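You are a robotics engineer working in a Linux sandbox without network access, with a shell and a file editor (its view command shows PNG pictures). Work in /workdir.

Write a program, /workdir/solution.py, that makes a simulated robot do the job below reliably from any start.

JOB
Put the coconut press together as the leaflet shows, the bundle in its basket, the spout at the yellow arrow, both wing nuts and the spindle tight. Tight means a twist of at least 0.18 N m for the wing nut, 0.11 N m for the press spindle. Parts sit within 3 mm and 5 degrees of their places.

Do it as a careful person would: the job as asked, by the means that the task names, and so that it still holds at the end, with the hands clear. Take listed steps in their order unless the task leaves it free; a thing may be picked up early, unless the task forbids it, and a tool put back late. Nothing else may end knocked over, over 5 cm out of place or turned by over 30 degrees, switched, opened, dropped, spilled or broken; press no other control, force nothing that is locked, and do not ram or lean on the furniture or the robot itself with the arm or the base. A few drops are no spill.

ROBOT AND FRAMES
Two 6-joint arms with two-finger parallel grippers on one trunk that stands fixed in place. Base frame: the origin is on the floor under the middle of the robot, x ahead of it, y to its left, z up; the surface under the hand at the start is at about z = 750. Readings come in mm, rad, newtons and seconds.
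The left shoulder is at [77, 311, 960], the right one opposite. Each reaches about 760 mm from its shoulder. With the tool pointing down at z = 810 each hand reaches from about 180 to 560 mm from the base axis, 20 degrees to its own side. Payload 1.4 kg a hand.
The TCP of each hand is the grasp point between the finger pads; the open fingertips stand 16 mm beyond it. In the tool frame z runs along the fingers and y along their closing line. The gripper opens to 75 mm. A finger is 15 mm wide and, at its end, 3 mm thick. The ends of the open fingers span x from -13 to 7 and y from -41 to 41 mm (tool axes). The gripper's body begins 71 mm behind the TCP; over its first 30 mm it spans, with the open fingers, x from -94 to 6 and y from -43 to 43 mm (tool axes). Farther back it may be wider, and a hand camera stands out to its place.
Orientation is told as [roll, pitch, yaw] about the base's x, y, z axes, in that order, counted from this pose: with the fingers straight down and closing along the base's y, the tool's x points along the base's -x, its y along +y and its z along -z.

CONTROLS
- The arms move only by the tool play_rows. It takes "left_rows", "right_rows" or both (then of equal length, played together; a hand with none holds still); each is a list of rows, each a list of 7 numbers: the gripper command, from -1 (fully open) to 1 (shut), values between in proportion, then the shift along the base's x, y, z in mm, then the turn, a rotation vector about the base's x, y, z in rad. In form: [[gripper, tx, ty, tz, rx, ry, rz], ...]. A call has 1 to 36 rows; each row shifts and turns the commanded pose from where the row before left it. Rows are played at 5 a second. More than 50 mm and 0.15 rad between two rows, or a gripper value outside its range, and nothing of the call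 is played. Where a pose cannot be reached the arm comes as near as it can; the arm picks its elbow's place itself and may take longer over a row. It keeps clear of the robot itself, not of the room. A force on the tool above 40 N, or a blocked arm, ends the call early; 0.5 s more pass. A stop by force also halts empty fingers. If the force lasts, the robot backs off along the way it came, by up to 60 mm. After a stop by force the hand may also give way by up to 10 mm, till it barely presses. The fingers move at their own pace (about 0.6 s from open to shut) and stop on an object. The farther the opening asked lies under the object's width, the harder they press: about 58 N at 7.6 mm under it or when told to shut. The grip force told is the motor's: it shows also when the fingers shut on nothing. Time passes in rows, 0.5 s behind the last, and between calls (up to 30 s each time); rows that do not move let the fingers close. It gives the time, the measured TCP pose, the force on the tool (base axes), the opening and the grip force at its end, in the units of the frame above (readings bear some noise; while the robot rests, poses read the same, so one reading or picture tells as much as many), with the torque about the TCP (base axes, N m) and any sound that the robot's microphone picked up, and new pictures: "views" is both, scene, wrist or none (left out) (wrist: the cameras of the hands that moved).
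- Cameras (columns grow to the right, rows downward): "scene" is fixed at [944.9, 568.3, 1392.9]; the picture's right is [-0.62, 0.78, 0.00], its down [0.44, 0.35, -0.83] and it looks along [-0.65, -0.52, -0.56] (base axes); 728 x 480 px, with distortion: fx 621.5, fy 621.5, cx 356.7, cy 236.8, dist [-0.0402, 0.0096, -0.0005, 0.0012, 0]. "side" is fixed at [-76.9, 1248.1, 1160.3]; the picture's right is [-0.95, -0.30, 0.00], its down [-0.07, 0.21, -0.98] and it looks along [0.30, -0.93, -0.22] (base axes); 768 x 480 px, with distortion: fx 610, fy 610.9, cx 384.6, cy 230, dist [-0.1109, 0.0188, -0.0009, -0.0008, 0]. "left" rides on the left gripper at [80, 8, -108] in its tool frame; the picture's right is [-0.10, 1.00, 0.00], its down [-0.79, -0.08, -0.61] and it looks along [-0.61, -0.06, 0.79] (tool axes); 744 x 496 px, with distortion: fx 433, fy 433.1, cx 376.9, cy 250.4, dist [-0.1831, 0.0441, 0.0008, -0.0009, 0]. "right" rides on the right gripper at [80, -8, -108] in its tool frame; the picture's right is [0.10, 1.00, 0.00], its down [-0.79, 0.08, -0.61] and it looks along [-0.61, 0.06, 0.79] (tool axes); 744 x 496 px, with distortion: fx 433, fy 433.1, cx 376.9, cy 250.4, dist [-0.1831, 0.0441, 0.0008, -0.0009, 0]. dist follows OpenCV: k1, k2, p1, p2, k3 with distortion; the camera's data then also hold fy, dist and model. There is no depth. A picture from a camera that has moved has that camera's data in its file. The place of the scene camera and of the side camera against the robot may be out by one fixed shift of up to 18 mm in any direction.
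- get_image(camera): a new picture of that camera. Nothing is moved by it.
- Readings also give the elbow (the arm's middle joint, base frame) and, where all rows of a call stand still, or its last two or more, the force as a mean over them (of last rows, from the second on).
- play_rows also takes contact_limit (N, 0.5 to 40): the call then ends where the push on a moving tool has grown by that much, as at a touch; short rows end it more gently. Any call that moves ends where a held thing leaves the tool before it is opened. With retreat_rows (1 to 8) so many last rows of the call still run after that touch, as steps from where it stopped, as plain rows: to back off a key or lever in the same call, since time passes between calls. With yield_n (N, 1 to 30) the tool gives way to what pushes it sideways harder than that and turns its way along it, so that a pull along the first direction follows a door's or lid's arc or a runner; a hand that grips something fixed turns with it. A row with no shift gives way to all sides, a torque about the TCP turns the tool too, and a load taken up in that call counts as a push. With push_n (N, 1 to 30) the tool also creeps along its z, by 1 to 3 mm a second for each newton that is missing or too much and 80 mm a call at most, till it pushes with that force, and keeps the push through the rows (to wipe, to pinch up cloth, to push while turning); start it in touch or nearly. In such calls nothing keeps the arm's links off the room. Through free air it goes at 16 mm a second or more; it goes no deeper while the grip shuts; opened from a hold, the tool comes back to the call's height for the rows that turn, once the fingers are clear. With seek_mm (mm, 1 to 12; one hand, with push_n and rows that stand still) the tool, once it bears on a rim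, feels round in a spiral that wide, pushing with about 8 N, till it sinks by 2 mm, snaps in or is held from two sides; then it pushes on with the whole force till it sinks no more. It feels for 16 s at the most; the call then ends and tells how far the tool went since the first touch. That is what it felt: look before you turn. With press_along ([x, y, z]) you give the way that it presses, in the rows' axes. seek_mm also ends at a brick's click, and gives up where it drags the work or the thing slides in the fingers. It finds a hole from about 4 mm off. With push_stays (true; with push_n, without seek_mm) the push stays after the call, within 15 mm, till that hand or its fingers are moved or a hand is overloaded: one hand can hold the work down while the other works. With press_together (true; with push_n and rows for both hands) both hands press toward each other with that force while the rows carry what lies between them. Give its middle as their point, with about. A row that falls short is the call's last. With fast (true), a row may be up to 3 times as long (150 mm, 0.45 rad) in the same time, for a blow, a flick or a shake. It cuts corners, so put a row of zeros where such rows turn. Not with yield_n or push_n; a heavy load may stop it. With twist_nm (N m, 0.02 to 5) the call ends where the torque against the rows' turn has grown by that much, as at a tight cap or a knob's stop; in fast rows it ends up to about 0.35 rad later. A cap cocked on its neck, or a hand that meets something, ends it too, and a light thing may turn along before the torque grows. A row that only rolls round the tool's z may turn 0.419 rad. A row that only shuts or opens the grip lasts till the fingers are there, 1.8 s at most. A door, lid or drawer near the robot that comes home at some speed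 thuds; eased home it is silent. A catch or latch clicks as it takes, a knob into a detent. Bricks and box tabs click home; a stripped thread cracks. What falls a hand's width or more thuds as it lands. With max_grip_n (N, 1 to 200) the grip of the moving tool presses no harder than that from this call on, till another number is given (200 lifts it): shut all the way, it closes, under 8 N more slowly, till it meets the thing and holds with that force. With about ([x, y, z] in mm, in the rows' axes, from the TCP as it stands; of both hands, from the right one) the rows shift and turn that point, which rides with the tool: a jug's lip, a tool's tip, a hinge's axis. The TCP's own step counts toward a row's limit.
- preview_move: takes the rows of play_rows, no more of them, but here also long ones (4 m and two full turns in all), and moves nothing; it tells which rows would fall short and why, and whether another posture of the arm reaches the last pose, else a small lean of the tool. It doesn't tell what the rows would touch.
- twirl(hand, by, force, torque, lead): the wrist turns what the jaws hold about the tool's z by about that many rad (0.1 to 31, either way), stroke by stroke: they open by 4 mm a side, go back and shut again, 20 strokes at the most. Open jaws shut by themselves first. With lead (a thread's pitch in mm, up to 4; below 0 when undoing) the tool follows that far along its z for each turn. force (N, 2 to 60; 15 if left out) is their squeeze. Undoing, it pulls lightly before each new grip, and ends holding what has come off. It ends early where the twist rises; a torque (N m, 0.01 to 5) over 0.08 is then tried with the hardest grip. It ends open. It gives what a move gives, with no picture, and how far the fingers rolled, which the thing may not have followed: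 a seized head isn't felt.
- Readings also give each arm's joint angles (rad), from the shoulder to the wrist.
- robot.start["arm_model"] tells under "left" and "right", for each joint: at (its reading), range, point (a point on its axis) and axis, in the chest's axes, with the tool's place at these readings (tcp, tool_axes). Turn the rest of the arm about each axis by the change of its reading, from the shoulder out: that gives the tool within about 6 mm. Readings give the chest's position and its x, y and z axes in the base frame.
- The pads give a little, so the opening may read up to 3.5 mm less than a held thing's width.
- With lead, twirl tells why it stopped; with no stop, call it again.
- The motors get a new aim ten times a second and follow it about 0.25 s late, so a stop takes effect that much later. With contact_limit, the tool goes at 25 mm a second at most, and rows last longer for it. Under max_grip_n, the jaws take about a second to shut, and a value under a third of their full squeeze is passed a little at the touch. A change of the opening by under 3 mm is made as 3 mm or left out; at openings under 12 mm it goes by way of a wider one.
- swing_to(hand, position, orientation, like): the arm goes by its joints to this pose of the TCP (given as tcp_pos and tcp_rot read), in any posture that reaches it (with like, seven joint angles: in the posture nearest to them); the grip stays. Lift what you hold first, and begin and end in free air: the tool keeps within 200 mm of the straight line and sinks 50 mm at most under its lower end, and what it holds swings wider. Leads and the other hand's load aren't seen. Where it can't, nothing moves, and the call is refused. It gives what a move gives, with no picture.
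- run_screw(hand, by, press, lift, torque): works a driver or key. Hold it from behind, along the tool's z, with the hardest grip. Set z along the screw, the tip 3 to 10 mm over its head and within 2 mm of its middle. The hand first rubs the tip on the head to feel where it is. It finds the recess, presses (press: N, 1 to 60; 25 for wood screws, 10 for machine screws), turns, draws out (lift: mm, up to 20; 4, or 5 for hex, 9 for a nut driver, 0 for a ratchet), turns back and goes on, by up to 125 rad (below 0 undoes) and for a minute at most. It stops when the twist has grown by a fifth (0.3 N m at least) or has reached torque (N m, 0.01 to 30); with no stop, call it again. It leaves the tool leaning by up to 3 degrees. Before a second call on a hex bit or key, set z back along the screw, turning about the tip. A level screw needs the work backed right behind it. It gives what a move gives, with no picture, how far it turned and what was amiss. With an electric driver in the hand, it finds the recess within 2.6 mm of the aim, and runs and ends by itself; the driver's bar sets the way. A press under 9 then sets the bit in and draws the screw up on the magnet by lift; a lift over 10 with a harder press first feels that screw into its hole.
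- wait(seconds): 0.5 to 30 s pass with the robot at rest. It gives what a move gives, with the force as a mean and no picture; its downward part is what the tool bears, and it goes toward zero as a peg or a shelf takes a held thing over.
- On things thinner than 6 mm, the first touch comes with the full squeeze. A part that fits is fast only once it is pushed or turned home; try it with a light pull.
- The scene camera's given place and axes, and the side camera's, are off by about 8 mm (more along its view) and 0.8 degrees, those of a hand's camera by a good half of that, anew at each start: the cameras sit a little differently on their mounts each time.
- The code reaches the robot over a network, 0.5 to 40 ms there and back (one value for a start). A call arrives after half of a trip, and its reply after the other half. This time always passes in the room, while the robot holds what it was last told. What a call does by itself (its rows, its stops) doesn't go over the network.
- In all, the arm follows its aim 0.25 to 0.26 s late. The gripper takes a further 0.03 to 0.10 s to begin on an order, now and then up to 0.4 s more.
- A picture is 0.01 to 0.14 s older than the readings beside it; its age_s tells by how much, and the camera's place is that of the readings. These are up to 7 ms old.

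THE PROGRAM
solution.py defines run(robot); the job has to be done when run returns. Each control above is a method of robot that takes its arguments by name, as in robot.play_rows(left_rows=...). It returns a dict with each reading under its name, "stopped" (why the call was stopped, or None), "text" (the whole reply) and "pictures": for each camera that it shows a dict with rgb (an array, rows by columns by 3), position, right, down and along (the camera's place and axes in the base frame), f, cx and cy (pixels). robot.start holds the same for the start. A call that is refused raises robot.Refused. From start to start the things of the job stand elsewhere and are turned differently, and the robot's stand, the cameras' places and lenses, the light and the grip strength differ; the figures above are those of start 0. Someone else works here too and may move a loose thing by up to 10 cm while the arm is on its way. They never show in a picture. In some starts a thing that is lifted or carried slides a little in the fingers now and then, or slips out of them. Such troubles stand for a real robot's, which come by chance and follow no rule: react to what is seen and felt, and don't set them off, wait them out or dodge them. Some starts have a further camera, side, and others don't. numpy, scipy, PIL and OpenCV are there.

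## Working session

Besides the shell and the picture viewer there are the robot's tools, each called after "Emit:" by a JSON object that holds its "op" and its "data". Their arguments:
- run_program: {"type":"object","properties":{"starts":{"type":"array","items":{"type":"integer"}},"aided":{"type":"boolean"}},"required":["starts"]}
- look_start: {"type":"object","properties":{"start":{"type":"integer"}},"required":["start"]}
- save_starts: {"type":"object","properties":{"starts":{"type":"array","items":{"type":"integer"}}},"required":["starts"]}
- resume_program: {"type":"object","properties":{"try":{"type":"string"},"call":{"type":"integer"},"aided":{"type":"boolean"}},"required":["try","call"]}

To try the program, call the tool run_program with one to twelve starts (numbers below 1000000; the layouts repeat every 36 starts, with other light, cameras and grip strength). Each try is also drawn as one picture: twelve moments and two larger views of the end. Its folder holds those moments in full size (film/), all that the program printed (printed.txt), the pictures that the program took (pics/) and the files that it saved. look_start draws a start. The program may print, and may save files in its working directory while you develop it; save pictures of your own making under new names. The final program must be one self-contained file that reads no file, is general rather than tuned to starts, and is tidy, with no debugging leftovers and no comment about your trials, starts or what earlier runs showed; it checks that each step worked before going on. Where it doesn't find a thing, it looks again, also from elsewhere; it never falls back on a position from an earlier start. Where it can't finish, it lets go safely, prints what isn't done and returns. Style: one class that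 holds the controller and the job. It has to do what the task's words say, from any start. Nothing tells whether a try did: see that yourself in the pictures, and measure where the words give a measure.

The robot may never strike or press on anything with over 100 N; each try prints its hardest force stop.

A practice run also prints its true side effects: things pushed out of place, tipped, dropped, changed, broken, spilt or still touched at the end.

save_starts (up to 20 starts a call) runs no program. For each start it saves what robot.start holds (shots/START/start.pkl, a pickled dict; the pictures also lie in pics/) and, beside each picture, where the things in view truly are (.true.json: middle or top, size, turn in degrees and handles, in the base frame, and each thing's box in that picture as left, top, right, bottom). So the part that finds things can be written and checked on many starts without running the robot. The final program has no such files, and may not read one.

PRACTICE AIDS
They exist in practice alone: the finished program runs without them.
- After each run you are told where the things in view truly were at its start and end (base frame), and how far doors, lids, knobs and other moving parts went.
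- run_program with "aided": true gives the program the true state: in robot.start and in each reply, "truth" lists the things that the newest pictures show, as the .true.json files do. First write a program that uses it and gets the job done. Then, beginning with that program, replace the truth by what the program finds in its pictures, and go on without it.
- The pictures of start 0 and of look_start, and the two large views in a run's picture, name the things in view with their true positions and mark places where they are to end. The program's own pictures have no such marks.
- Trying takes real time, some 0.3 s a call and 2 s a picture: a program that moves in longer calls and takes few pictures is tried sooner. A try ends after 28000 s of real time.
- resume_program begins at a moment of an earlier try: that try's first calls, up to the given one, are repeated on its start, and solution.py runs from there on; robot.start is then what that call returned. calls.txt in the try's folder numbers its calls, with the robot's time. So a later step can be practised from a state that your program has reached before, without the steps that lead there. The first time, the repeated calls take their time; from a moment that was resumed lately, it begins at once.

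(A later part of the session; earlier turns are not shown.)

```bash
cd /workdir; cat tools/dev.py tools/full.py tools/surv.py; cat tools/lg; echo ----; cat tools/bund.py | head -40
```

```text
import pickle,time,traceback,os
np.set_printoptions(precision=2,suppress=True,linewidth=220)
LOG=open(os.environ.get('LOGF','log.txt'),'w');NOW=[0,0]
def say(*a): print('%4d %6.1f'%tuple(NOW),*a,file=LOG,flush=True)
class Spy:
    def __init__(s,r):
        s.r=r;s.start=dict(r.start);s.Refused=r.Refused;s.truth={};s.note(r.start)
        if len(s.start.get('pictures',{}))<3: s.start['pictures']=pickle.load(open('/workdir/shots/0/start.pkl','rb'))['pictures']
    def note(s,o):
        s.o=o;NOW[1]=o.get('t',NOW[1])
        for n in {t['name'] for t in o.get('truth',[])}: s.truth[n]=[t for t in o['truth'] if t['name']==n]
    def __getattr__(s,n):
        def f(**k):
            o=getattr(s.r,n)(**k);NOW[0]+=1;s.note(o)
            x=[l for l in o['text'].split('\n') if not l.startswith(('t:','left_','right_','chest','left joints','right joints'))]
            x=[l for l in x if not l.startswith('stops so far')]
            if x and n!='get_image': say('TEXT',n,' | '.join(x)[:700])
            return o
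        return f
_fit=fit_shape;LAST=[None]
def fit_shape(*a,**k):
    LAST[0]=_fit(*a,**k);return LAST[0]
def fmt(st): return '[%s]'%' '.join('%.1f'%x for x in st*[1,1,1,57.3,57.3,57.3])
class Dev(PressJob):
    def picture(s,arm):
        v=super().picture(arm);v.n=v.picture['n']=NOW[0];v.im=np.ascontiguousarray(s.robot.o['pictures'][arm.name]['rgb'][...,::-1]).copy();v.pic=s.robot.o['pictures'][arm.name]
        cv2.imwrite('v%04d.jpg'%v.n,v.im);s.dump('s%04d'%v.n,dict(v.pic,rgb=cv2.imencode('.png',v.im)[1]),arm.name);return v
    def dump(s,name,*more):
        st=dict(spread=s.spread.astype(np.float64),frames={f.name:{k:(getattr(v,'name',None) if k=='parent' else v) for k,v in vars(f).items() if k!='shape'} for f in s.frames},
          arms={a.name:{k:(getattr(v,'name',None) if k=='load' else v) for k,v in vars(a).items() if k not in('camera','reply')} for a in s.arms},more=more,now=list(NOW),
          rest={k:v for k,v in vars(s).items() if k not in('robot','spread','frames','arms','left','right','things','base','reply','bounds')},bounds=[(T,[n for n in('UNSURVEYED','SURROUNDINGS','PEG') if globals()[n] is b][0]) for T,b in s.bounds])
        pickle.dump(st,open(name+'.pkl','wb'))
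    def load(s,path):
        st=pickle.load(open(path,'rb'));s.spread=st['spread'];by={f.name:f for f in [*s.frames,*s.arms]};by[None]=None;vars(s).update(st['rest']);s.bounds=[(T,globals()[n]) for T,n in st['bounds']]
        for n,d in [*st['frames'].items(),*st['arms'].items()]: vars(by[n]).update({k:by[v] if k in('parent','load') else v for k,v in d.items()})
        NOW[:]=st['now'];return st['more']
    def track(s,v,t,new=False):
        T=s.place(t);t0=time.process_time();LAST[0]=None;r=super().track(v,t,new);f=LAST[0]
        if f is not None:
            say('  NEW' if new else ' see',v.arm.name[0],t.name,r,'m%.2f w%.0f t%.2f'%(f.match,f.edges.weight.sum(),f.telltale),fmt(step_between(T,f.T)),'->',s.place(t)[:3,3].round(1),'y%.1f l%.1f'%(57.3*yaw_of(s.place(t)),57.3*lean_of(s.place(t))))
            if not hasattr(v,'im'): v.n=v.picture['n'];v.im=cv2.imread('v%04d.jpg'%v.n)
            for p,n,m,w in zip(f.edges.pixels,f.edges.normals,f.edges.rates@f.step,f.votes): cv2.circle(v.im,tuple(((p+m*n)*16).astype(int)),10,(255*(1-w),255*w*bool(r),255*(1-w*bool(r))),-1,cv2.LINE_AA,4)
            cv2.imwrite('v%04d.jpg'%v.n,v.im)
        return r
    def travel(s,arm,goal,*a,**k):
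        t0=time.process_time();r=super().travel(arm,goal,*a,**k);say('travel',arm.name[0],s.place(arm)[:3,3].round(),r or '','err',fmt(step_between(tool_pose(arm.side,goal),arm.told)),'cpu%.1f'%(time.process_time()-t0));return r
    def miss(s,arm,target):
        say('  miss',fmt(step_between(target,s.place(arm))),((arm.aim-arm.q)*1e3).round());return super().miss(arm,target)
def run(robot):
    j=J[0]=Dev(Spy(robot))
    try: main(j)
    except Exception: say(traceback.format_exc());print(traceback.format_exc()[-600:])
    say('cpu',time.process_time())
def spy(name,show=lambda s,r,*a:r):
    f=getattr(Dev,name)
    def g(s,*a,**k):
        t0=time.process_time();r=f(s,*a,**k);say(name,*[x.name for x in a if hasattr(x,'name')],'=>',show(s,r,*a),'cpu%.1f'%(time.process_time()-t0));return r
    setattr(Dev,name,g)
J=[None]
def wr(arm): return 'F%s M%s o%.1f'%(np.array(J[0].reply[arm.name+'_ft_force']),np.array(J[0].reply[arm.name+'_wrist_torque']),arm.opening)
def rel(s,t): return fmt(step_between(np.eye(4),inverse(s.place(s.base))@s.place(t))*[1,1,1,0,0,0])[:-13]+'] y%.1f l%.1f'%(57.3*yaw_of(inverse(s.place(s.base))@s.place(t)),57.3*lean_of(s.place(t)))
spy('plan_grip',lambda s,r,t,*a:r and str(r.grip.slant)*bool(norm(r.grip.slant))+'%s m%.2f tcp%s z%s x%s stop%s'%(r.arm.name,r.merit,r.grip.tool[:3,3].round(),(s.place(t)@r.grip.tool)[:3,2],(s.place(t)@r.grip.tool)[:3,0],None if r.stopover is None else r.stopover[:3,3].round()))
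spy('take',lambda s,r,arm,t,g:(r,wr(arm),r and fmt(step_between(inverse(g.tool),t.T))))
spy('check_load',lambda s,r,arm:'lean %.1f o%.1f'%(57.3*lean_of(s.place(arm.load)),arm.opening))
spy('lower',lambda s,r,arm,by,*a:'%.1f %s rel%s'%(by,wr(arm),rel(s,arm.load)))
spy('shake',lambda s,r,arm,*a:'jiggle %s rel%s'%(wr(arm),rel(s,arm.load)));spy('hover',lambda s,r,arm,*a:rel(s,arm.load))
spy('set_in',lambda s,r,arm,seat,st:('HELD' if arm.load else 'released',rel(s,s.things[st.name])))
spy('regrip',lambda s,r,arm,t,g:'%s yaw %.0f lean %.0f o%.1f %s %s'%(r,57.3*yaw_of(g.tool),57.3*np.arccos(-g.tool[2,2]),arm.opening,fmt(step_between(s.upright(t)@g.tool,s.place(arm))),rel(s,t)))
spy('stroke',lambda s,r,arm,t,a,*m:'%s %.0f %s'%(r,57.3*a,wr(arm)))
spy('torque_on',lambda s,r,arm,t:'%.2f o%.1f'%(r,arm.opening))
spy('tighten');spy('screw');spy('lose',lambda s,r,t:[(x['centre'],x['tilt']) for n,L in s.robot.truth.items() if t.name.split()[-1] in n for x in L]);spy('put_down');spy('survey',lambda s,r:[t.name for t in s.things.values() if t.credit<=0])
spy('scan',lambda s,r,arm:len(r))
_do=Dev.do_step
def do_step(s,st):
    say('=====',st.name);s.dump('cp_'+st.name.replace(' ','_'))
    try: _do(s,st)
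    finally: tell(s)
def tell(s):
    T=s.robot.truth
    if 'press base' in T:
        b=T['press base'][0];B=inverse(pose([*b['centre'][:2],750])@about_z(np.radians(b['yaw'])));o=''
        for n,L in T.items():
            for t in L:
                p=carry(B,t.get('centre',[0,0,0]))
                if norm(p[:2])<110 and n!='press base': o+=' %s%s y%.0f t%.0f'%(n.split()[-1],p.round().astype(int),np.degrees(wrapped(np.radians(t['yaw']-b['yaw']))),t['tilt'])
        say('TRUTH',b['centre'],b['yaw'],' '.join(o.split()))
Dev.do_step=do_step
def main(j): j.run()
def main(j): j.survey()
#!/bin/bash
# lg RUN [from] [to]
grep -v " see " /workdir/runs/$1*/log.txt | grep -v "  miss" | awk -v a=${2:-0} -v b=${3:-99999} '($1+0>=a && $1+0<=b) || $1!~/^[0-9]+$/' | cut -c1-${W:-190}
----
def tb(s,tag):
    T=s.robot.truth
    if 'grated coconut bundle' in T and 'press base' in T:
        t=T['grated coconut bundle'][0];b=T['press base'][0];th=s.things['bundle']
        d=np.array(t['centre'])-b['centre']
        if norm(d[:2])<30: say('BUN',tag,'true',d,'t',t['tilt'],'belief',(carry(s.place(th),[0,0,26])-s.place(s.base)[:3,3]-[0,0,80]).round(1),'l%.1f'%(57.3*lean_of(s.place(th))))
def wrap(name):
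    f=getattr(Dev,name)
    def g(s,*a,**k):
        r=f(s,*a,**k)
        if s.things['basket'].seated and norm((s.place(s.things['bundle'])-s.place(s.base))[:2,3])<30 and not s.things['bundle'].seated:
            s.robot.get_image(camera=a[0].name); tb(s,name+' o%.1f'%a[0].opening)
        return r
    setattr(Dev,name,g)
for n in('hover','set_grip','draw_back','set_in'): wrap(n)
def main(j):
    j.survey()
    for st in STEPS[:3]:
        j.do_step(st);tb(j,'after '+st.name)
```

```bash
cd /workdir; cat src/i_grasp.py
```

```text
    # ------------------------------------------------------------ taking and putting down

    def merits(self, arm, thing, poses, grips, rise, widest=RELEASE - 5, back=APPROACH, grace=0.):
        """How well (0 to 1) the arm could hold the thing at each pose by each grip, lift it and draw back from it."""
        tools = (poses[:, None] @ grips.tool).reshape(-1, 4, 4)
        openings = np.tile(np.minimum(grips.opening, widest), len(poses))
        bodies, merit, least = self.bodies([thing]), 1. * (tools[:, 2, 2] < .6), .3 - grace
        stages = [(lift, 0) for lift in np.linspace(rise, 0, int(rise / 25) + 2)]
        stages += [(0, back), (0, back / 2)] if back else []
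        for with_room, (lift, back), opening in product((False, True), stages, np.unique(openings)):
            rows = np.flatnonzero((merit > 0) & (openings == opening))
            for some in np.array_split(rows, len(rows) // 1000 + 1) if len(rows) else ():
                q = self.posture_for(arm, raised(tools[some], lift) @ pose(-back * Z))
                ease = ramp(self.room(arm, q, bodies, opening), least, 4) if with_room else ramp(leeway(q), .03, .3)
                merit[some] = np.minimum(merit[some], ease)
        return (merit * ramp(-tools[:, 2, 2], -.6, 1.)).reshape(len(poses), len(grips.tool))

    def spare_places(self, thing, count=80, rests=None):
        """Poses in which the thing could be put down on a free part of a board; one that lies need not stand yet."""
        body, boards = thing.shape, [self.place(board) for board in self.things.values() if board.shape is TRAY]
        if rests is None:
            rests, now = body.rests[:1], self.place(thing)
            if has_fallen(body, now):
                rests, count = body.rests[poise(body, body.rests) > poise(body, now) - .3], 3 * count
        spots = self.dice.uniform(-1, 1, (5 * count, 3)) * (TRAY.half - body.half[0] - 8) * [1, 1, 0] + BOARD * Z
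        poses = np.array(boards)[self.dice.integers(len(boards), size=len(spots))] @ pose(spots)
        rests = self.dice.choice((rests[:, None] @ about_z(circle(body.ways or 12))).reshape(-1, 4, 4), len(spots))
        rests = pose(-carry(rests, [body.middle])[:, 0] * [1, 1, 0]) @ rests
        poses = poses @ about_z(self.dice.uniform(0, 2 * np.pi, len(spots))) @ rests
        others = [(T, other) for T, other in self.bodies([thing]) + self.bounds if other is not TRAY]
        return poses[clearance(others, carry(poses, body.skin)) > 15][:count]

    def best_plan(self, thing, taking, goals, rise, enough):
        """The arm and the grip for the thing, and where to put it down first if no grip serves both ends.

        taking tells how well each arm can take it by each grip."""
        grips = grips_of(thing.shape)

        def best(arm, merit, count, poses, rise):
            order = np.argsort(-merit * self.dice.uniform(.3, 1, len(merit)))
            rows = order[:np.clip(np.count_nonzero(merit), 1, count)]
            both = merit[rows] * self.merits(arm, thing, poses, subset(grips, rows), rise)
            return both.max(1), rows[both.argmax(1)]

        plans = [Record(merit=merit, arm=arm, row=row, stopover=None) for arm, merits in zip(self.arms, taking)
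                 for merit, row in zip(*best(arm, merits, 500, goals, rise))]
        if max(plan.merit for plan in plans) < enough:
            places = self.spare_places(thing)
            onward = np.max([best(arm, self.merits(arm, thing, goals, grips, rise).max(0) * grips.worth, 120, places,
                                  LIFT)[0] for arm in self.arms], 0)
            hope = .02 * (1.1 + poise(thing.shape, places))
            for arm, merits in zip(self.arms, taking):
                merit, rows = best(arm, merits, 60, places, LIFT)
                merit = .5 * np.minimum(merit, onward + hope * merit ** .3)
                k = merit.argmax()
                plans.append(Record(merit=merit[k], arm=arm, row=rows[k], stopover=places[k]))
        return max(plans, key=lambda plan: plan.merit)

    def plan_grip(self, thing, goals, rise, lift, enough):
        """How to take the thing, or None; if no plain grip will do, with less room or with the hand askew."""
        here, best = self.place(thing)[None], Record(merit=0.)
        for grace, slant in ((0, SLANTS[0]), *product([2.5], SLANTS)):
            grips = slanted(grips_of(thing.shape), slant)
            taking = grips.worth * [self.merits(arm, thing, here, grips, lift, 75, grace=grace)[0] for arm in self.arms]
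            if taking.max() > best.merit:
                plan = self.best_plan(thing, taking, goals, rise, enough)
                plan.grip = subset(grips, plan.row)
                best = max(best, plan, key=lambda plan: plan.merit)
            if best.merit > .015 or (taking.max() > .05 and best.merit > 0):
                break
        return best if best.merit > 0 else None

    def still_there(self, arm, thing, T):
        """Looks whether the thing is still at this pose."""
        if self.look_at(arm, thing) is False:
            self.lose(thing)
        step = step_between(T, self.place(thing))
        return thing.credit > 0 and norm(step[:3]) < 10 and norm(step[3:]) < .25

    def take(self, arm, thing, grip):
        """Shuts the hand on the thing; tells whether it has it."""
        self.park(self.other(arm))
        planned, arm.grip = self.place(thing), grip.opening
        if self.travel(arm, self.posture_for(arm, planned @ grip.tool @ pose(-APPROACH * Z))):
            distrust(thing.shape, grip)
            return False
        if not self.still_there(arm, thing, planned):
            return False
        self.glide(arm, self.place(thing) @ grip.tool)
        self.doubt(thing, 1, .02)
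        there = self.look(arm, [thing])[0] is not False
        if there and self.miss(arm, self.place(thing) @ grip.tool) > 2.5:
            self.glide(arm, self.place(thing) @ grip.tool)
        if there and self.miss(arm, self.place(thing) @ grip.tool) < 7:
            gentle = 8 + 150 * thing.shape.mass if has_fallen(thing.shape, planned) else np.inf
            self.set_grip(arm, 0, 4, max_grip_n=min(thing.shape.squeeze, gentle))
            if max(grip.width - 6, .3 * grip.width) < arm.opening < grip.opening - 9:
                self.attach(thing, arm)
                thing.T = about_pads(grip.slant) @ thing.T
                arm.held, arm.hold = min(arm.opening, grip.width), grip
                return True
        self.draw_back(arm, grip.opening)
        distrust(thing.shape, grip)
        return False

    def check_load(self, arm):
        """Looks how the load sits in the fingers, unless something else hides it."""
        thing, eye = arm.load, self.place(arm.camera)[:3, 3]
        sight = carry(self.place(thing), thing.shape.middle) - eye
        if cast(self.bodies([thing]), eye, unit(sight)[None])[0][0] < norm(sight) - 15:
            return
        view = self.picture(arm)
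        swivels = np.vstack([np.outer([0, -1, -.5], arm.hold.slant), self.dice.normal(size=(20, 3)) * [.2, .5, .2]])
        self.refit(view, thing, about_pads(swivels) @ thing.T, sigmas(3, .08), .05)
        self.doubt(thing, 2, .06)
        self.track(view, thing)

    def draw_back(self, arm, opening):
        self.set_grip(arm, opening)
        self.glide(arm, self.place(arm) @ pose(-APPROACH * Z))

    def let_go(self, arm, parent=None, resting=True):
        """Opens the hand and draws it back; if the load rests on something, the arm eases off first."""
        thing = arm.load
        if resting:
            self.play(arm, np.tile(arm.q + np.clip(arm.aim - arm.q, -FRICTION / 2, FRICTION / 2), (2, 1)))
        self.attach(thing, parent)
        self.draw_back(arm, min(arm.hold.opening, RELEASE))
        self.doubt(thing, 1.5, .03)

    def held_merits(self, arm, poses, rise):
        """The merits of the present grip for bringing the load to each of these poses."""
        grip = Record(tool=inverse(arm.load.T)[None], opening=np.array([arm.hold.opening]))
        return self.merits(arm, arm.load, poses, grip, rise, grace=3.3)[:, 0]

    def bring(self, arm, T):
        """Carries the load to this pose; tells whether it got there."""
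        cut = self.travel(arm, np.clip(self.posture_for(arm, T @ inverse(arm.load.T)), LOWEST, HIGHEST))
        self.check_load(arm)
        return cut is None

    def place_for_load(self, arm):
        """Where the grip allows the load to be put down, or None; if need be lying, or leaning as it is held."""
        body, T = arm.load.shape, self.place(arm.load)
        lowest = min(carry(T, body.skin)[:, 2].min(), self.place(arm)[2, 3] - 22)
        for rests in (None, body.rests, raised(T, -lowest)[None]):
            places = self.spare_places(arm.load, 200, rests)
            merits = self.held_merits(arm, places, LIFT)
            if merits.any():
                return places[merits.argmax()]
        return None

    def put_down(self, arm, T=None):
        """Sets the load down on a board: at this pose if the grip allows it, or else wherever it does."""
        thing = arm.load
        self.park(self.other(arm))
        for count in range(4):
            if T is None or count > 1 or self.held_merits(arm, T[None], LIFT)[0] <= 0:
                T = self.place_for_load(arm)
            if T is not None and self.bring(arm, raised(T, LIFT)):
                self.glide(arm, raised(T, -3.) @ inverse(thing.T), .25)
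                break
        else:
            height = carry(self.place(thing), thing.shape.skin)[:, 2].min() - TABLE
            self.glide(arm, raised(self.place(arm), -height), .1, contact_limit=8)
        self.let_go(arm)
        self.doubt(thing, 3, .1)
        self.look(arm, [thing])

    def park(self, arm):
        if norm(arm.q - PARKED) > .15:
            self.travel(arm, PARKED)

    def fetch(self, thing, seats, rise):
        """Gets the thing into a hand that can bring it to one of these seats; gives the arm and the seat."""
        enough = .1
        for _ in range(10):
            arm = thing.parent
            if arm not in self.arms:
                self.inspect(thing)
                lift = rise if thing.parent is self.base else LIFT
                plan = self.plan_grip(thing, self.place(self.base) @ seats, rise, lift, enough)
                if plan is None:
                    self.lose(thing)
                    raise InterruptedError
                arm = plan.arm
                if not self.take(arm, thing, plan.grip):
                    continue
                self.glide(arm, raised(self.place(arm), lift))
                self.check_load(arm)
                if plan.stopover is not None:
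                    self.put_down(arm, plan.stopover)
                    enough /= 5
                    continue
            merits = self.held_merits(arm, self.place(self.base) @ seats, rise)
            if merits.max() > 0:
                return arm, seats[merits.argmax()]
            distrust(thing.shape, arm.hold)
            self.put_down(arm)
        raise RuntimeError(f'the {thing.name} could not be picked up')
```

```bash
cd /workdir; cat src/f_belief.py src/h_look.py
```

```text
# ---------------------------------------------------------------- the job

def sigmas(shift, rotation):
    return np.r_[np.broadcast_to(shift, 3), np.broadcast_to(rotation, 3)]


# An arm's faults: offsets of its joints, their sag per N m, a fixed shift of the tool, and slack that comes and goes.
USUAL_FAULTS = np.array([[0, 0, -20, 0, 0, 0], [0, .8, 4, 5, 4, 0], [0] * 6, [0] * 6]) / 1000
FAULT_SPREAD = np.array([[.006, .008, .025, .05, .04, .04], [0, .0006, .002, .003, .003, 0], sigmas(15, .002),
                         sigmas(.7, .003)])
FIRST_SCOPE = np.diag(sigmas([4, 4, 8], .09) ** 2)
PARKED = np.array([-.45, 0., 1.55, 1.4, np.pi / 2, 0.])
SURVEY = between([[-.3, .05, 1.55, 1.42, 1.55, 1.3], [-.15, .05, 1.55, 1.42, 1.05, 1.5], [.3, .15, 1.5, 1.4, .92, 1.8]],
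                 np.linspace(0, 2, 5))
SLANTS = sorted(np.array(list(product(np.arange(-3, 4) * .15, [0], np.arange(-3, 4) * .25))), key=norm)
APPROACH, LIFT, STROKE_LIFT, RELEASE, SCREWING_REACH = 42., 36., 14., 66., 560.


class PressJob:
    """Puts the press together.

    One Kalman filter holds the poses of all things, the mounts of the hand cameras and the faults of the arms;
    every picture corrects it. A step that has to be begun again raises InterruptedError, and one that cannot be
    done raises RuntimeError."""

    def __init__(self, robot):
        self.robot, self.dice = robot, np.random.default_rng(1)
        self.spread, self.frames = np.zeros((0, 0)), []
        self.arms = self.left, self.right = self.add_arm('left', 1), self.add_arm('right', -1)
        self.things = {name: self.add_frame(name, np.eye(4), np.zeros(6), None, shape=body, credit=0., last=None,
                                            seated=False) for name, body in THINGS.items()}
        self.base, self.bench, self.bounds = self.things['base'], pose([410, 0, TABLE]), [(np.eye(4), UNSURVEYED)]
        self.read(robot.start)
        for arm in self.arms:
            self.learn(self.rates(arm)[:3], np.eye(3) / 30, (arm.told - self.place(arm))[:3, 3] / 30)

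    # ------------------------------------------------------------ what the robot believes

    def add_unknowns(self, deviations):
        self.spread = block_diag(self.spread, np.diag(np.ravel(deviations) ** 2))
        return slice(len(self.spread) - np.size(deviations), len(self.spread))

    def add_frame(self, name, T, deviations, parent, **more):
        self.frames.append(Record(name=name, T=T, parent=parent, slot=self.add_unknowns(deviations), **more))
        return self.frames[-1]

    def add_arm(self, name, side):
        tool = told_tool(self.robot.start, name)
        arm = Record(name=name, side=side, q=posture(side, tool), aim=posture(side, tool), grip=75., load=None,
                     faults=USUAL_FAULTS.copy(), slot=self.add_unknowns(FAULT_SPREAD), mounted=False, tints=[])
        mount = inverse(tool) @ told_pose(self.robot.start['pictures'][name])
        arm.camera = self.add_frame(name + ' camera', mount, sigmas(5.5, .006), arm)
        return arm

    def read(self, reply):
        """Takes in the readings of a reply; the farther an arm has moved, the less is known of its slack."""
        for arm in self.arms:
            arm.told, arm.opening = told_tool(reply, arm.name), reply[arm.name + '_grip_width']
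            arm.q, before = posture(arm.side, arm.told), arm.q
            arm.motions, arm.weight = arm_statics(arm.side, arm.q)
            kept, slack = np.exp(-norm(arm.q - before)), slice(arm.slot.stop - 6, arm.slot.stop)
            arm.faults[3] *= kept
            self.spread[slack] *= kept
            self.spread[:, slack] *= kept
            self.spread[slack, slack] += np.diag(FAULT_SPREAD[3] ** 2) * (1 - kept ** 2)
        self.reply = reply

    def place(self, frame):
        """The pose of a thing, a camera or an arm's tool in the robot's base frame."""
        if frame is None:
            return np.eye(4)
        if frame in self.arms:
            return self.links_at(frame, frame.q)[-1]
        return self.place(frame.parent) @ frame.T

    def links_at(self, arm, q):
        """Where the links and the tool truly are at these joint readings."""
        offsets, sag, shift, slack = arm.faults
        T = np.array(link_poses(arm.side, q + offsets + sag * arm.weight))
        return pose(T[..., :3, 3] + (shift + slack)[:3], turn((shift + slack)[3:]) @ T[..., :3, :3])

    def posture_for(self, arm, T):
        """The joint readings at which the tool truly has these poses."""
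        offsets, sag, shift, slack = arm.faults
        q = posture(arm.side, pose(T[..., :3, 3] - (shift + slack)[:3], turn(-(shift + slack)[3:]) @ T[..., :3, :3]))
        q, near = q - offsets, leeway(q) > -.15
        q[near] -= sag * arm_statics(arm.side, q[near])[1]
        return q

    def rates(self, frame):
        """How a frame's pose changes with each unknown."""
        rates = np.zeros((6, len(self.spread)))
        if frame in self.arms:
            rates[:, frame.slot] = np.hstack([frame.motions.T, frame.motions.T * frame.weight, np.eye(6), np.eye(6)])
        elif frame is not None:
            axes = self.place(frame.parent)[:3, :3]
            rates = lever(axes @ frame.T[:3, 3]) @ self.rates(frame.parent)
            rates[:, frame.slot] = block_diag(axes, axes)
        return rates

    def rates_against(self, frame, other):
        return self.rates(frame) - lever((self.place(frame) - self.place(other))[:3, 3]) @ self.rates(other)

    def learn(self, rates, information, vector, noise=0.):
        """The filter's update by a measurement that is given in information form."""
        shared = self.spread @ rates.T
        gain = shared @ inverse(np.eye(len(rates)) + information @ (rates @ shared + noise))
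        change = gain @ vector
        self.spread -= gain @ information @ shared.T
        self.spread = (self.spread + self.spread.T) / 2
        for frame in self.frames:
            frame.T = nudged(frame.T, change[frame.slot])
        for arm in self.arms:
            arm.faults += change[arm.slot].reshape(4, 6)

    def doubt(self, thing, shift, rotation):
        """Allows for a move of about this size that was not seen."""
        self.spread[thing.slot, thing.slot] += np.diag(sigmas(shift, rotation) ** 2 * thing.shape.freedom)

    def attach(self, thing, parent):
        """From now on the thing rides on this frame: an arm, the base or, with None, the table."""
        back = inverse(self.place(parent))
        change = np.eye(len(self.spread))
        change[thing.slot] = block_diag(back[:3, :3], back[:3, :3]) @ self.rates_against(thing, parent)
        self.spread = change @ self.spread @ change.T
        thing.T, thing.parent = back @ self.place(thing), parent
        for arm in self.arms:
            arm.load = thing if arm is parent else None if arm.load is thing else arm.load

    def assume(self, thing, T, deviations, parent=None):
        """Forgets what was known of a thing and starts anew from this pose."""
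        self.attach(thing, parent)
        self.spread[thing.slot], self.spread[:, thing.slot] = 0, 0
        self.spread[thing.slot, thing.slot] = np.diag(deviations ** 2)
        thing.T, thing.credit = T, max(thing.credit, .2)

    def lose(self, thing):
        self.attach(thing, None)
        thing.credit, thing.last = 0., carry(self.place(thing), thing.shape.middle)

    def known(self, but=()):
        return [thing for thing in self.things.values() if thing.credit > 0 and thing not in but]

    def bodies(self, but=()):
        return [(np.eye(4), TRUNK)] + [(self.place(thing), thing.shape) for thing in self.known(but)]

    def arm_bodies(self, arm):
        *links, tool = self.links_at(arm, arm.q)
        return [(links[i], body) for i, body in LINK_SHAPES.items()] + hand_bodies(tool, arm.opening) + [(tool, CAMERA)]

    def other(self, arm):
        return self.left if arm is self.right else self.right

    # ------------------------------------------------------------ looking

    def picture(self, arm):
        view = prepare(self.robot.get_image(camera=arm.name)['pictures'][arm.name], arm)
        if not arm.mounted and arm.load is None:
            self.find_mount(view)
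        return view

    def find_mount(self, view):
        """Finds how a camera sits on its hand from the outlines of the fingers."""
        camera = view.arm.camera
        mount, rates = camera.T, np.eye(len(self.spread))[camera.slot]
        for reach in (None, None, 4):
            gone = step_between(camera.T, mount)
            fit = match_edges(view, finger_edges(view, mount, view.arm.opening), np.diag(sigmas(5.5, .006) ** 2),
                              -gone, reach)
            mount = nudged(mount, fit.step)
        if fit.match > .65:
            self.learn(rates, fit.information / 3, (fit.vector + fit.information @ gone) / 3,
                       np.diag(sigmas(.15, .001) ** 2))
            view.arm.mounted = True

    def blinds(self, arm, but=()):
        """All that may hide something from a hand's camera."""
        own = [(pose(6 * X), TRUNK)] + hand_bodies(self.place(arm), arm.opening)
        return self.bodies(but) + self.arm_bodies(self.other(arm)) + own

    def track(self, view, thing, new=False):
        """Corrects the belief by a thing's edges. Tells whether it is there, or None if the picture cannot show it."""
        camera, T, body = self.place(view.arm.camera), self.place(thing), thing.shape
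        rates = self.rates_against(thing, view.arm.camera)
        sight = (T - camera)[:3, 3]
        noise = body.rough ** 2 * block_diag(np.eye(3) + np.outer(sight, sight) * 2 / body.radius ** 2,
                                             np.eye(3) * 2 / body.radius ** 2)
        spread = rates @ self.spread @ rates.T + noise
        scope = FIRST_SCOPE if new else spread + np.diag(sigmas(1.2, .5 / body.radius) ** 2)
        blinds = self.blinds(view.arm, [thing])
        fit = fit_shape(view, camera, T, body, scope, blinds) if norm(sight) < 650 else None
        if fit is None or (fit.margin < 0 and fit.shown < .6):
            return None
        if fit.margin < 0:
            thing.credit -= .35 * fit.shown * (thing.parent is None)
            return False
        step = step_between(T, fit.T)
        if step @ np.linalg.solve(np.eye(6) + fit.information @ spread, fit.information @ step) > 30:
            expected = fit_shape(view, camera, T, body, spread / 9, blinds)
            if expected and expected.match > .82 * fit.match:
                fit, noise = expected, 4 * noise
            elif thing.seated or (fit.shown < 1 and not new):
                return None
            else:
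                self.doubt(thing, norm(step[:3]), norm(step[3:]))
        self.learn(rates, fit.information, fit.vector, noise)
        thing.credit = min(1., thing.credit + 2 * fit.shown * fit.margin)
        thing.last = carry(self.place(thing), body.middle)
        return True

    def refit(self, view, thing, guesses, deviations, least):
        """Tries these poses for a thing and moves it to the one that matches best; tells whether any matches."""
        before, best, found = thing.T, least, thing.T
        for count, guess in enumerate(guesses):
            thing.T = guess
            fit = fit_shape(view, self.place(view.arm.camera), self.place(thing), thing.shape,
                            np.diag(deviations ** 2) * (1 + count % 3), self.blinds(view.arm, [thing]))
            if fit and fit.margin * fit.shown > best + .05 * (count > 0):
                best, found = fit.margin * fit.shown, inverse(self.place(thing.parent)) @ fit.T
            if best > least + .2:
                break
        step = step_between(before, found) * thing.shape.freedom
        thing.T = nudged(before, step) if norm(step[:3]) > 3 or norm(step[3:]) > .1 else before
        return best > least

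    def find_heading(self, view, thing):
        """Turns a thing about its axis to where the picture shows its telltale, if that is not where it was."""
        camera, T, body = self.place(view.arm.camera), self.place(thing), thing.shape
        scope, blinds = np.diag(sigmas(2, .02) ** 2), self.blinds(view.arm, [thing])
        scope[3:, 3:] += np.outer(T[:3, 2], T[:3, 2]) * .1 ** 2
        best, heading = .45, 0.
        for angle in circle(24)[:24 // body.ways]:
            fit = fit_shape(view, camera, T @ about_z(angle), body, scope, blinds)
            merit = fit.telltale if fit and fit.match > body.match else 0
            if angle == 0 and fit and fit.match > body.match:
                merit = .25 + max(merit, np.mean([*fit.votes[fit.edges.telltale]] + [.5] * 10))
            if merit > best:
                best, heading = merit, yaw_of(inverse(T) @ fit.T)
            if angle == 0 and merit > .6:
                break
        if abs(heading) > .03:
            thing.T = thing.T @ about_z(heading)
            self.doubt(thing, 0, min(abs(heading), .15) * np.abs(thing.T[:3, 2]))

    def look(self, arm, things, turned=None):
        """Takes a picture with a hand's camera and tells for each of the things whether it is where it should be."""
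        view = self.picture(arm)
        if turned and turned.shape.ways:
            self.find_heading(view, turned)
        return [self.track(view, thing) for thing in things]

    def look_at(self, arm, thing, **options):
        """Like look, for one thing that may have shifted a little; its neighbours tell where the camera is."""
        self.doubt(thing, 3, .05)
        neighbours = [other for other in self.known([thing]) if other.parent is not thing]
        return self.look(arm, neighbours + [thing], **options)[-1]

    def viewpoint(self, arm, points, away, but, bonus, shun=()):
        """A posture from which the hand's camera sees the points from about that far, or None."""
        points, mount = np.reshape(points, (-1, 3)), arm.camera.T
        axes = Rotation.random(9000, self.dice).as_matrix()
        rays = axes @ mount[:3, :3] @ unit(np.array([0, -.27, 1]))
        ranges = away * self.dice.uniform(.9, 1.5, len(axes)) ** 2
        eyes = points.mean(0) - ranges[:, None] * rays
        q = self.posture_for(arm, pose(eyes - axes @ mount[:3, 3], axes))
        merit = bonus(rays) - np.abs(np.log(ranges / away)) - .12 * norm(q - arm.q, axis=1) - .2 * axes[:, 2, 2]
        fit = np.flatnonzero((leeway(q) > .1) & (np.abs(q[:, 4] - np.pi / 2) < .9) & (rays[:, 2] < 0))
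        fit = fit[np.argsort(-merit[fit])][:400]
        bodies = self.obstacles(arm) + list(shun)
        fit = fit[self.room(arm, q[fit], bodies) > 25] if len(fit) else fit
        for point in points:
            toward = eyes[fit] - point
            merit[fit] -= 2 / len(points) * (cast(self.obstacles(arm, but), point, unit(toward))[0] < ranges[fit])
        return q[fit[np.argmax(merit[fit])]] if len(fit) else None

    def nearer_arm(self, point):
        """The empty hand that is nearer to a point."""
        return min(self.arms, key=lambda arm: (arm.load is not None, norm(point - shoulder(arm.side))))

    def propped(self, body, T, eye):
        """If a body would be inside known things at this pose: the lowest pose on them that looks much the same."""
        middle, others = carry(T, body.middle), self.bodies()
        if clearance(others, carry(T, body.skin)) > -4:
            return []
        middles = middle + np.outer(np.linspace(0, 60, 1500), unit(eye - middle))
        poses = pose(middles) @ spun(self.dice.normal(size=middles.shape) * [.3, .3, 0]) @ pose(-middle) @ T
        skins = carry(poses, body.skin)
        return poses[(clearance(others, skins) > -2) & (skins[..., 2].min(1) > TABLE)][:1]

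    def scan(self, arm):
        """Takes a picture and searches it for the things that are not known."""
        view = self.picture(arm)
        for thing in self.known():
            self.track(view, thing)
        camera = self.place(arm.camera)
        blinds = self.blinds(arm, [thing for thing in self.known() if thing.shape.level == TABLE])
        maps, sightings = chart(view, camera, blinds), []
        shot = Record(arm=arm, picture=view.picture, reply=self.reply, camera=camera)
        for body in {id(thing.shape): thing.shape for thing in self.things.values() if thing.credit <= 0}.values():
            guesses = [(T, merit) for level, merit in search(view, camera, maps, body, self.dice) if merit > .4
                       for T in (level, *self.propped(body, level, camera[:3, 3]))]
            for T, merit in guesses:
                fit = fit_shape(view, camera, T, body, FIRST_SCOPE, blinds)
                unsure = fit and body.marked and fit.telltale <= .22
                if fit and fit.margin > 0 and (body is PAN or not unsure):  # the pan's rim may hide its spout
                    merit += fit.margin * min(fit.shown, .8 * fit.edges.weight.sum() / body.radius)
                    merit -= .1 * has_fallen(body, T) + .05 * max(fit.surprise - 2, 0) + unsure * (.45 - fit.telltale)
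                    sightings.append(Record(shot=shot, shape=body, T=T, middle=carry(T, body.middle), merit=merit))
        return sightings

    def recall(self, shot):
        """Goes back to the readings of an earlier picture, and gives that picture."""
        self.read(shot.reply)
        return prepare(shot.picture, shot.arm)

    def is_vacant(self, thing, T):
        """Whether the thing could be at this pose: within the arms' range, and not inside something else."""
        body, middle = thing.shape, carry(T, thing.shape.middle)
        others = [(self.place(other), other.shape) for other in self.known([thing]) if other.parent is not thing
                  and other.parent not in self.arms and (other.shape.level == TABLE) == (body.level == TABLE)]
        return (min(norm((middle - shoulder(side))[:2]) for side in (1, -1)) < 760
                and clearance([(B, b) for B, b in self.bounds if b is SURROUNDINGS], middle[None]) > 0
                and clearance(others, carry(T, body.skin)) > -6
                and all(norm((carry(B, b.middle) - middle)[:2]) > .7 * (b.half[1] + body.half[1]) for B, b in others))

    def identify(self, sightings, things, least):
        """Takes for each unknown thing the best sighting that the other pictures bear out."""
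        now, shots = self.reply, {id(sighting.shot): sighting.shot for sighting in sightings}

        def support(one):
            return one.merit + .2 * max([0] + [other.merit for other in sightings if other.shape is one.shape
                                               and other.shot is not one.shot and norm(other.middle - one.middle) < 20])

        for one, thing in product(sorted(sightings, key=support, reverse=True), things):
            if one.shape is thing.shape and thing.credit <= 0 and support(one) >= least:
                view, last = self.recall(one.shot), thing.last
                change = self.place(view.arm.camera) @ inverse(one.shot.camera)
                T = nudged(one.T, FLAT * step_between(one.T, change @ one.T))
                if self.is_vacant(thing, T):
                    self.assume(thing, T, sigmas([40, 40, 4], [.12, .12, .3]) * thing.shape.freedom + sigmas(.1, .001))
                    thing.credit = .5 if self.track(view, thing, new=True) else 0.
                    for shot in shots.values():
                        if thing.credit > 0 and shot is not one.shot:
                            self.track(self.recall(shot), thing)
                    thing.last = thing.last if thing.credit > 0 else last
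                one.merit = -1
        self.read(now)

    def find_press(self):
        """Searches for the base about where it was, as the parts on it hide too much for a search at large."""
        for _ in range(8):
            spot = self.place(self.base)[:3, 3] + self.dice.normal(size=3) * 30
            arm = self.nearer_arm(spot)
            self.go_and_see(arm, spot, 330, self.press_parts())
            view, steps = self.picture(arm), self.dice.normal(size=(40, 6)) * np.linspace(0, sigmas(50, .4) * FLAT, 40)
            if self.refit(view, self.base, nudged(self.base.T, steps), sigmas([9, 9, 2], [.01, .01, .08]), .15):
                self.doubt(self.base, 10, .1)
                self.base.credit = .5 if self.track(view, self.base) else 0.
            if self.base.credit > 0:
                return

    def find(self, thing):
        """Searches for a thing that is not known: where it was last, round about, and all over the bench."""
        sightings = []
        if thing is self.base and thing.credit <= 0 and len(self.press_parts()) > 1:
            self.find_press()
        for count in range(24):
            if thing.credit > 0:
                return
            spot = carry(self.bench, self.dice.uniform(-1, 1, 3) * [160, 520, 0])
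            if thing.last is not None and (count < 6 or count % 3 == 0):
                spot[:2] = thing.last[:2] + self.dice.normal(size=2) * min(25 * count, 120)
            arm = self.nearer_arm(spot)
            if self.go_and_see(arm, spot + 20 * Z, 300):
                sightings += self.scan(arm)
                self.identify(sightings, self.things.values(), max(.5, .8 - .05 * count))
        if thing.credit <= 0:
            raise RuntimeError(f'the {thing.name} is nowhere to be seen')

    def survey(self):
        """Looks over the whole bench from above with both hands, and finds all that is on it."""
        sightings = []
        for arm in self.arms:
            self.park(arm)
        for arm in self.arms:
            for q in (PARKED, *SURVEY):
                self.travel(arm, q)
                sightings += self.scan(arm)
            self.park(arm)
        boards = [thing for thing in self.things.values() if thing.shape is TRAY]
        self.identify(sightings, [self.base] + boards, .6)
        for board in boards:
            self.find(board)
        right, left = sorted((self.place(board)[:3, 3] for board in boards), key=lambda point: point[1])
        self.bench = pose((left + right) / 2, turn(turn_onto(Y, unit(left - right)) * Z))
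        self.bounds = [(self.bench, SURROUNDINGS)]
        self.identify(sightings, self.things.values(), .58)
        for thing in self.things.values():
            if thing.credit < 1 and thing.shape is not SOCKET:
                self.inspect(thing)
        self.bounds += [(self.place(thing), PEG) for thing in self.known() if thing.shape is TUBE]

    def go_and_see(self, arm, point, away, but=(), slant=0.):
        """Brings an empty hand's camera to where it sees a point, at about this angle from straight above.

        Tells whether there is such a place."""
        self.park(self.other(arm))
        q = self.viewpoint(arm, point, away, but, lambda rays: -(1 + 2 * slant) * np.abs(rays[:, 2] + np.cos(slant)))
        if q is not None:
            arm.grip = 75.
            self.travel(arm, q)
        return q is not None

    def inspect(self, thing):
        """Takes a close look at a thing, aslant if it does not show from above; one that is gone is searched for."""
        slant = 0.
        for _ in range(9):
            self.find(thing)
            middle = carry(self.place(thing), thing.shape.middle)
            arm = self.nearer_arm(middle)
            self.go_and_see(arm, middle, 170 + thing.shape.radius, [thing], slant)
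            there = self.look_at(arm, thing, turned=thing)
            if there:
                return
            if there is not None:
                self.lose(thing)
            slant = self.dice.uniform(.4, .8)
        raise RuntimeError(f'the {thing.name} cannot be made out')
```

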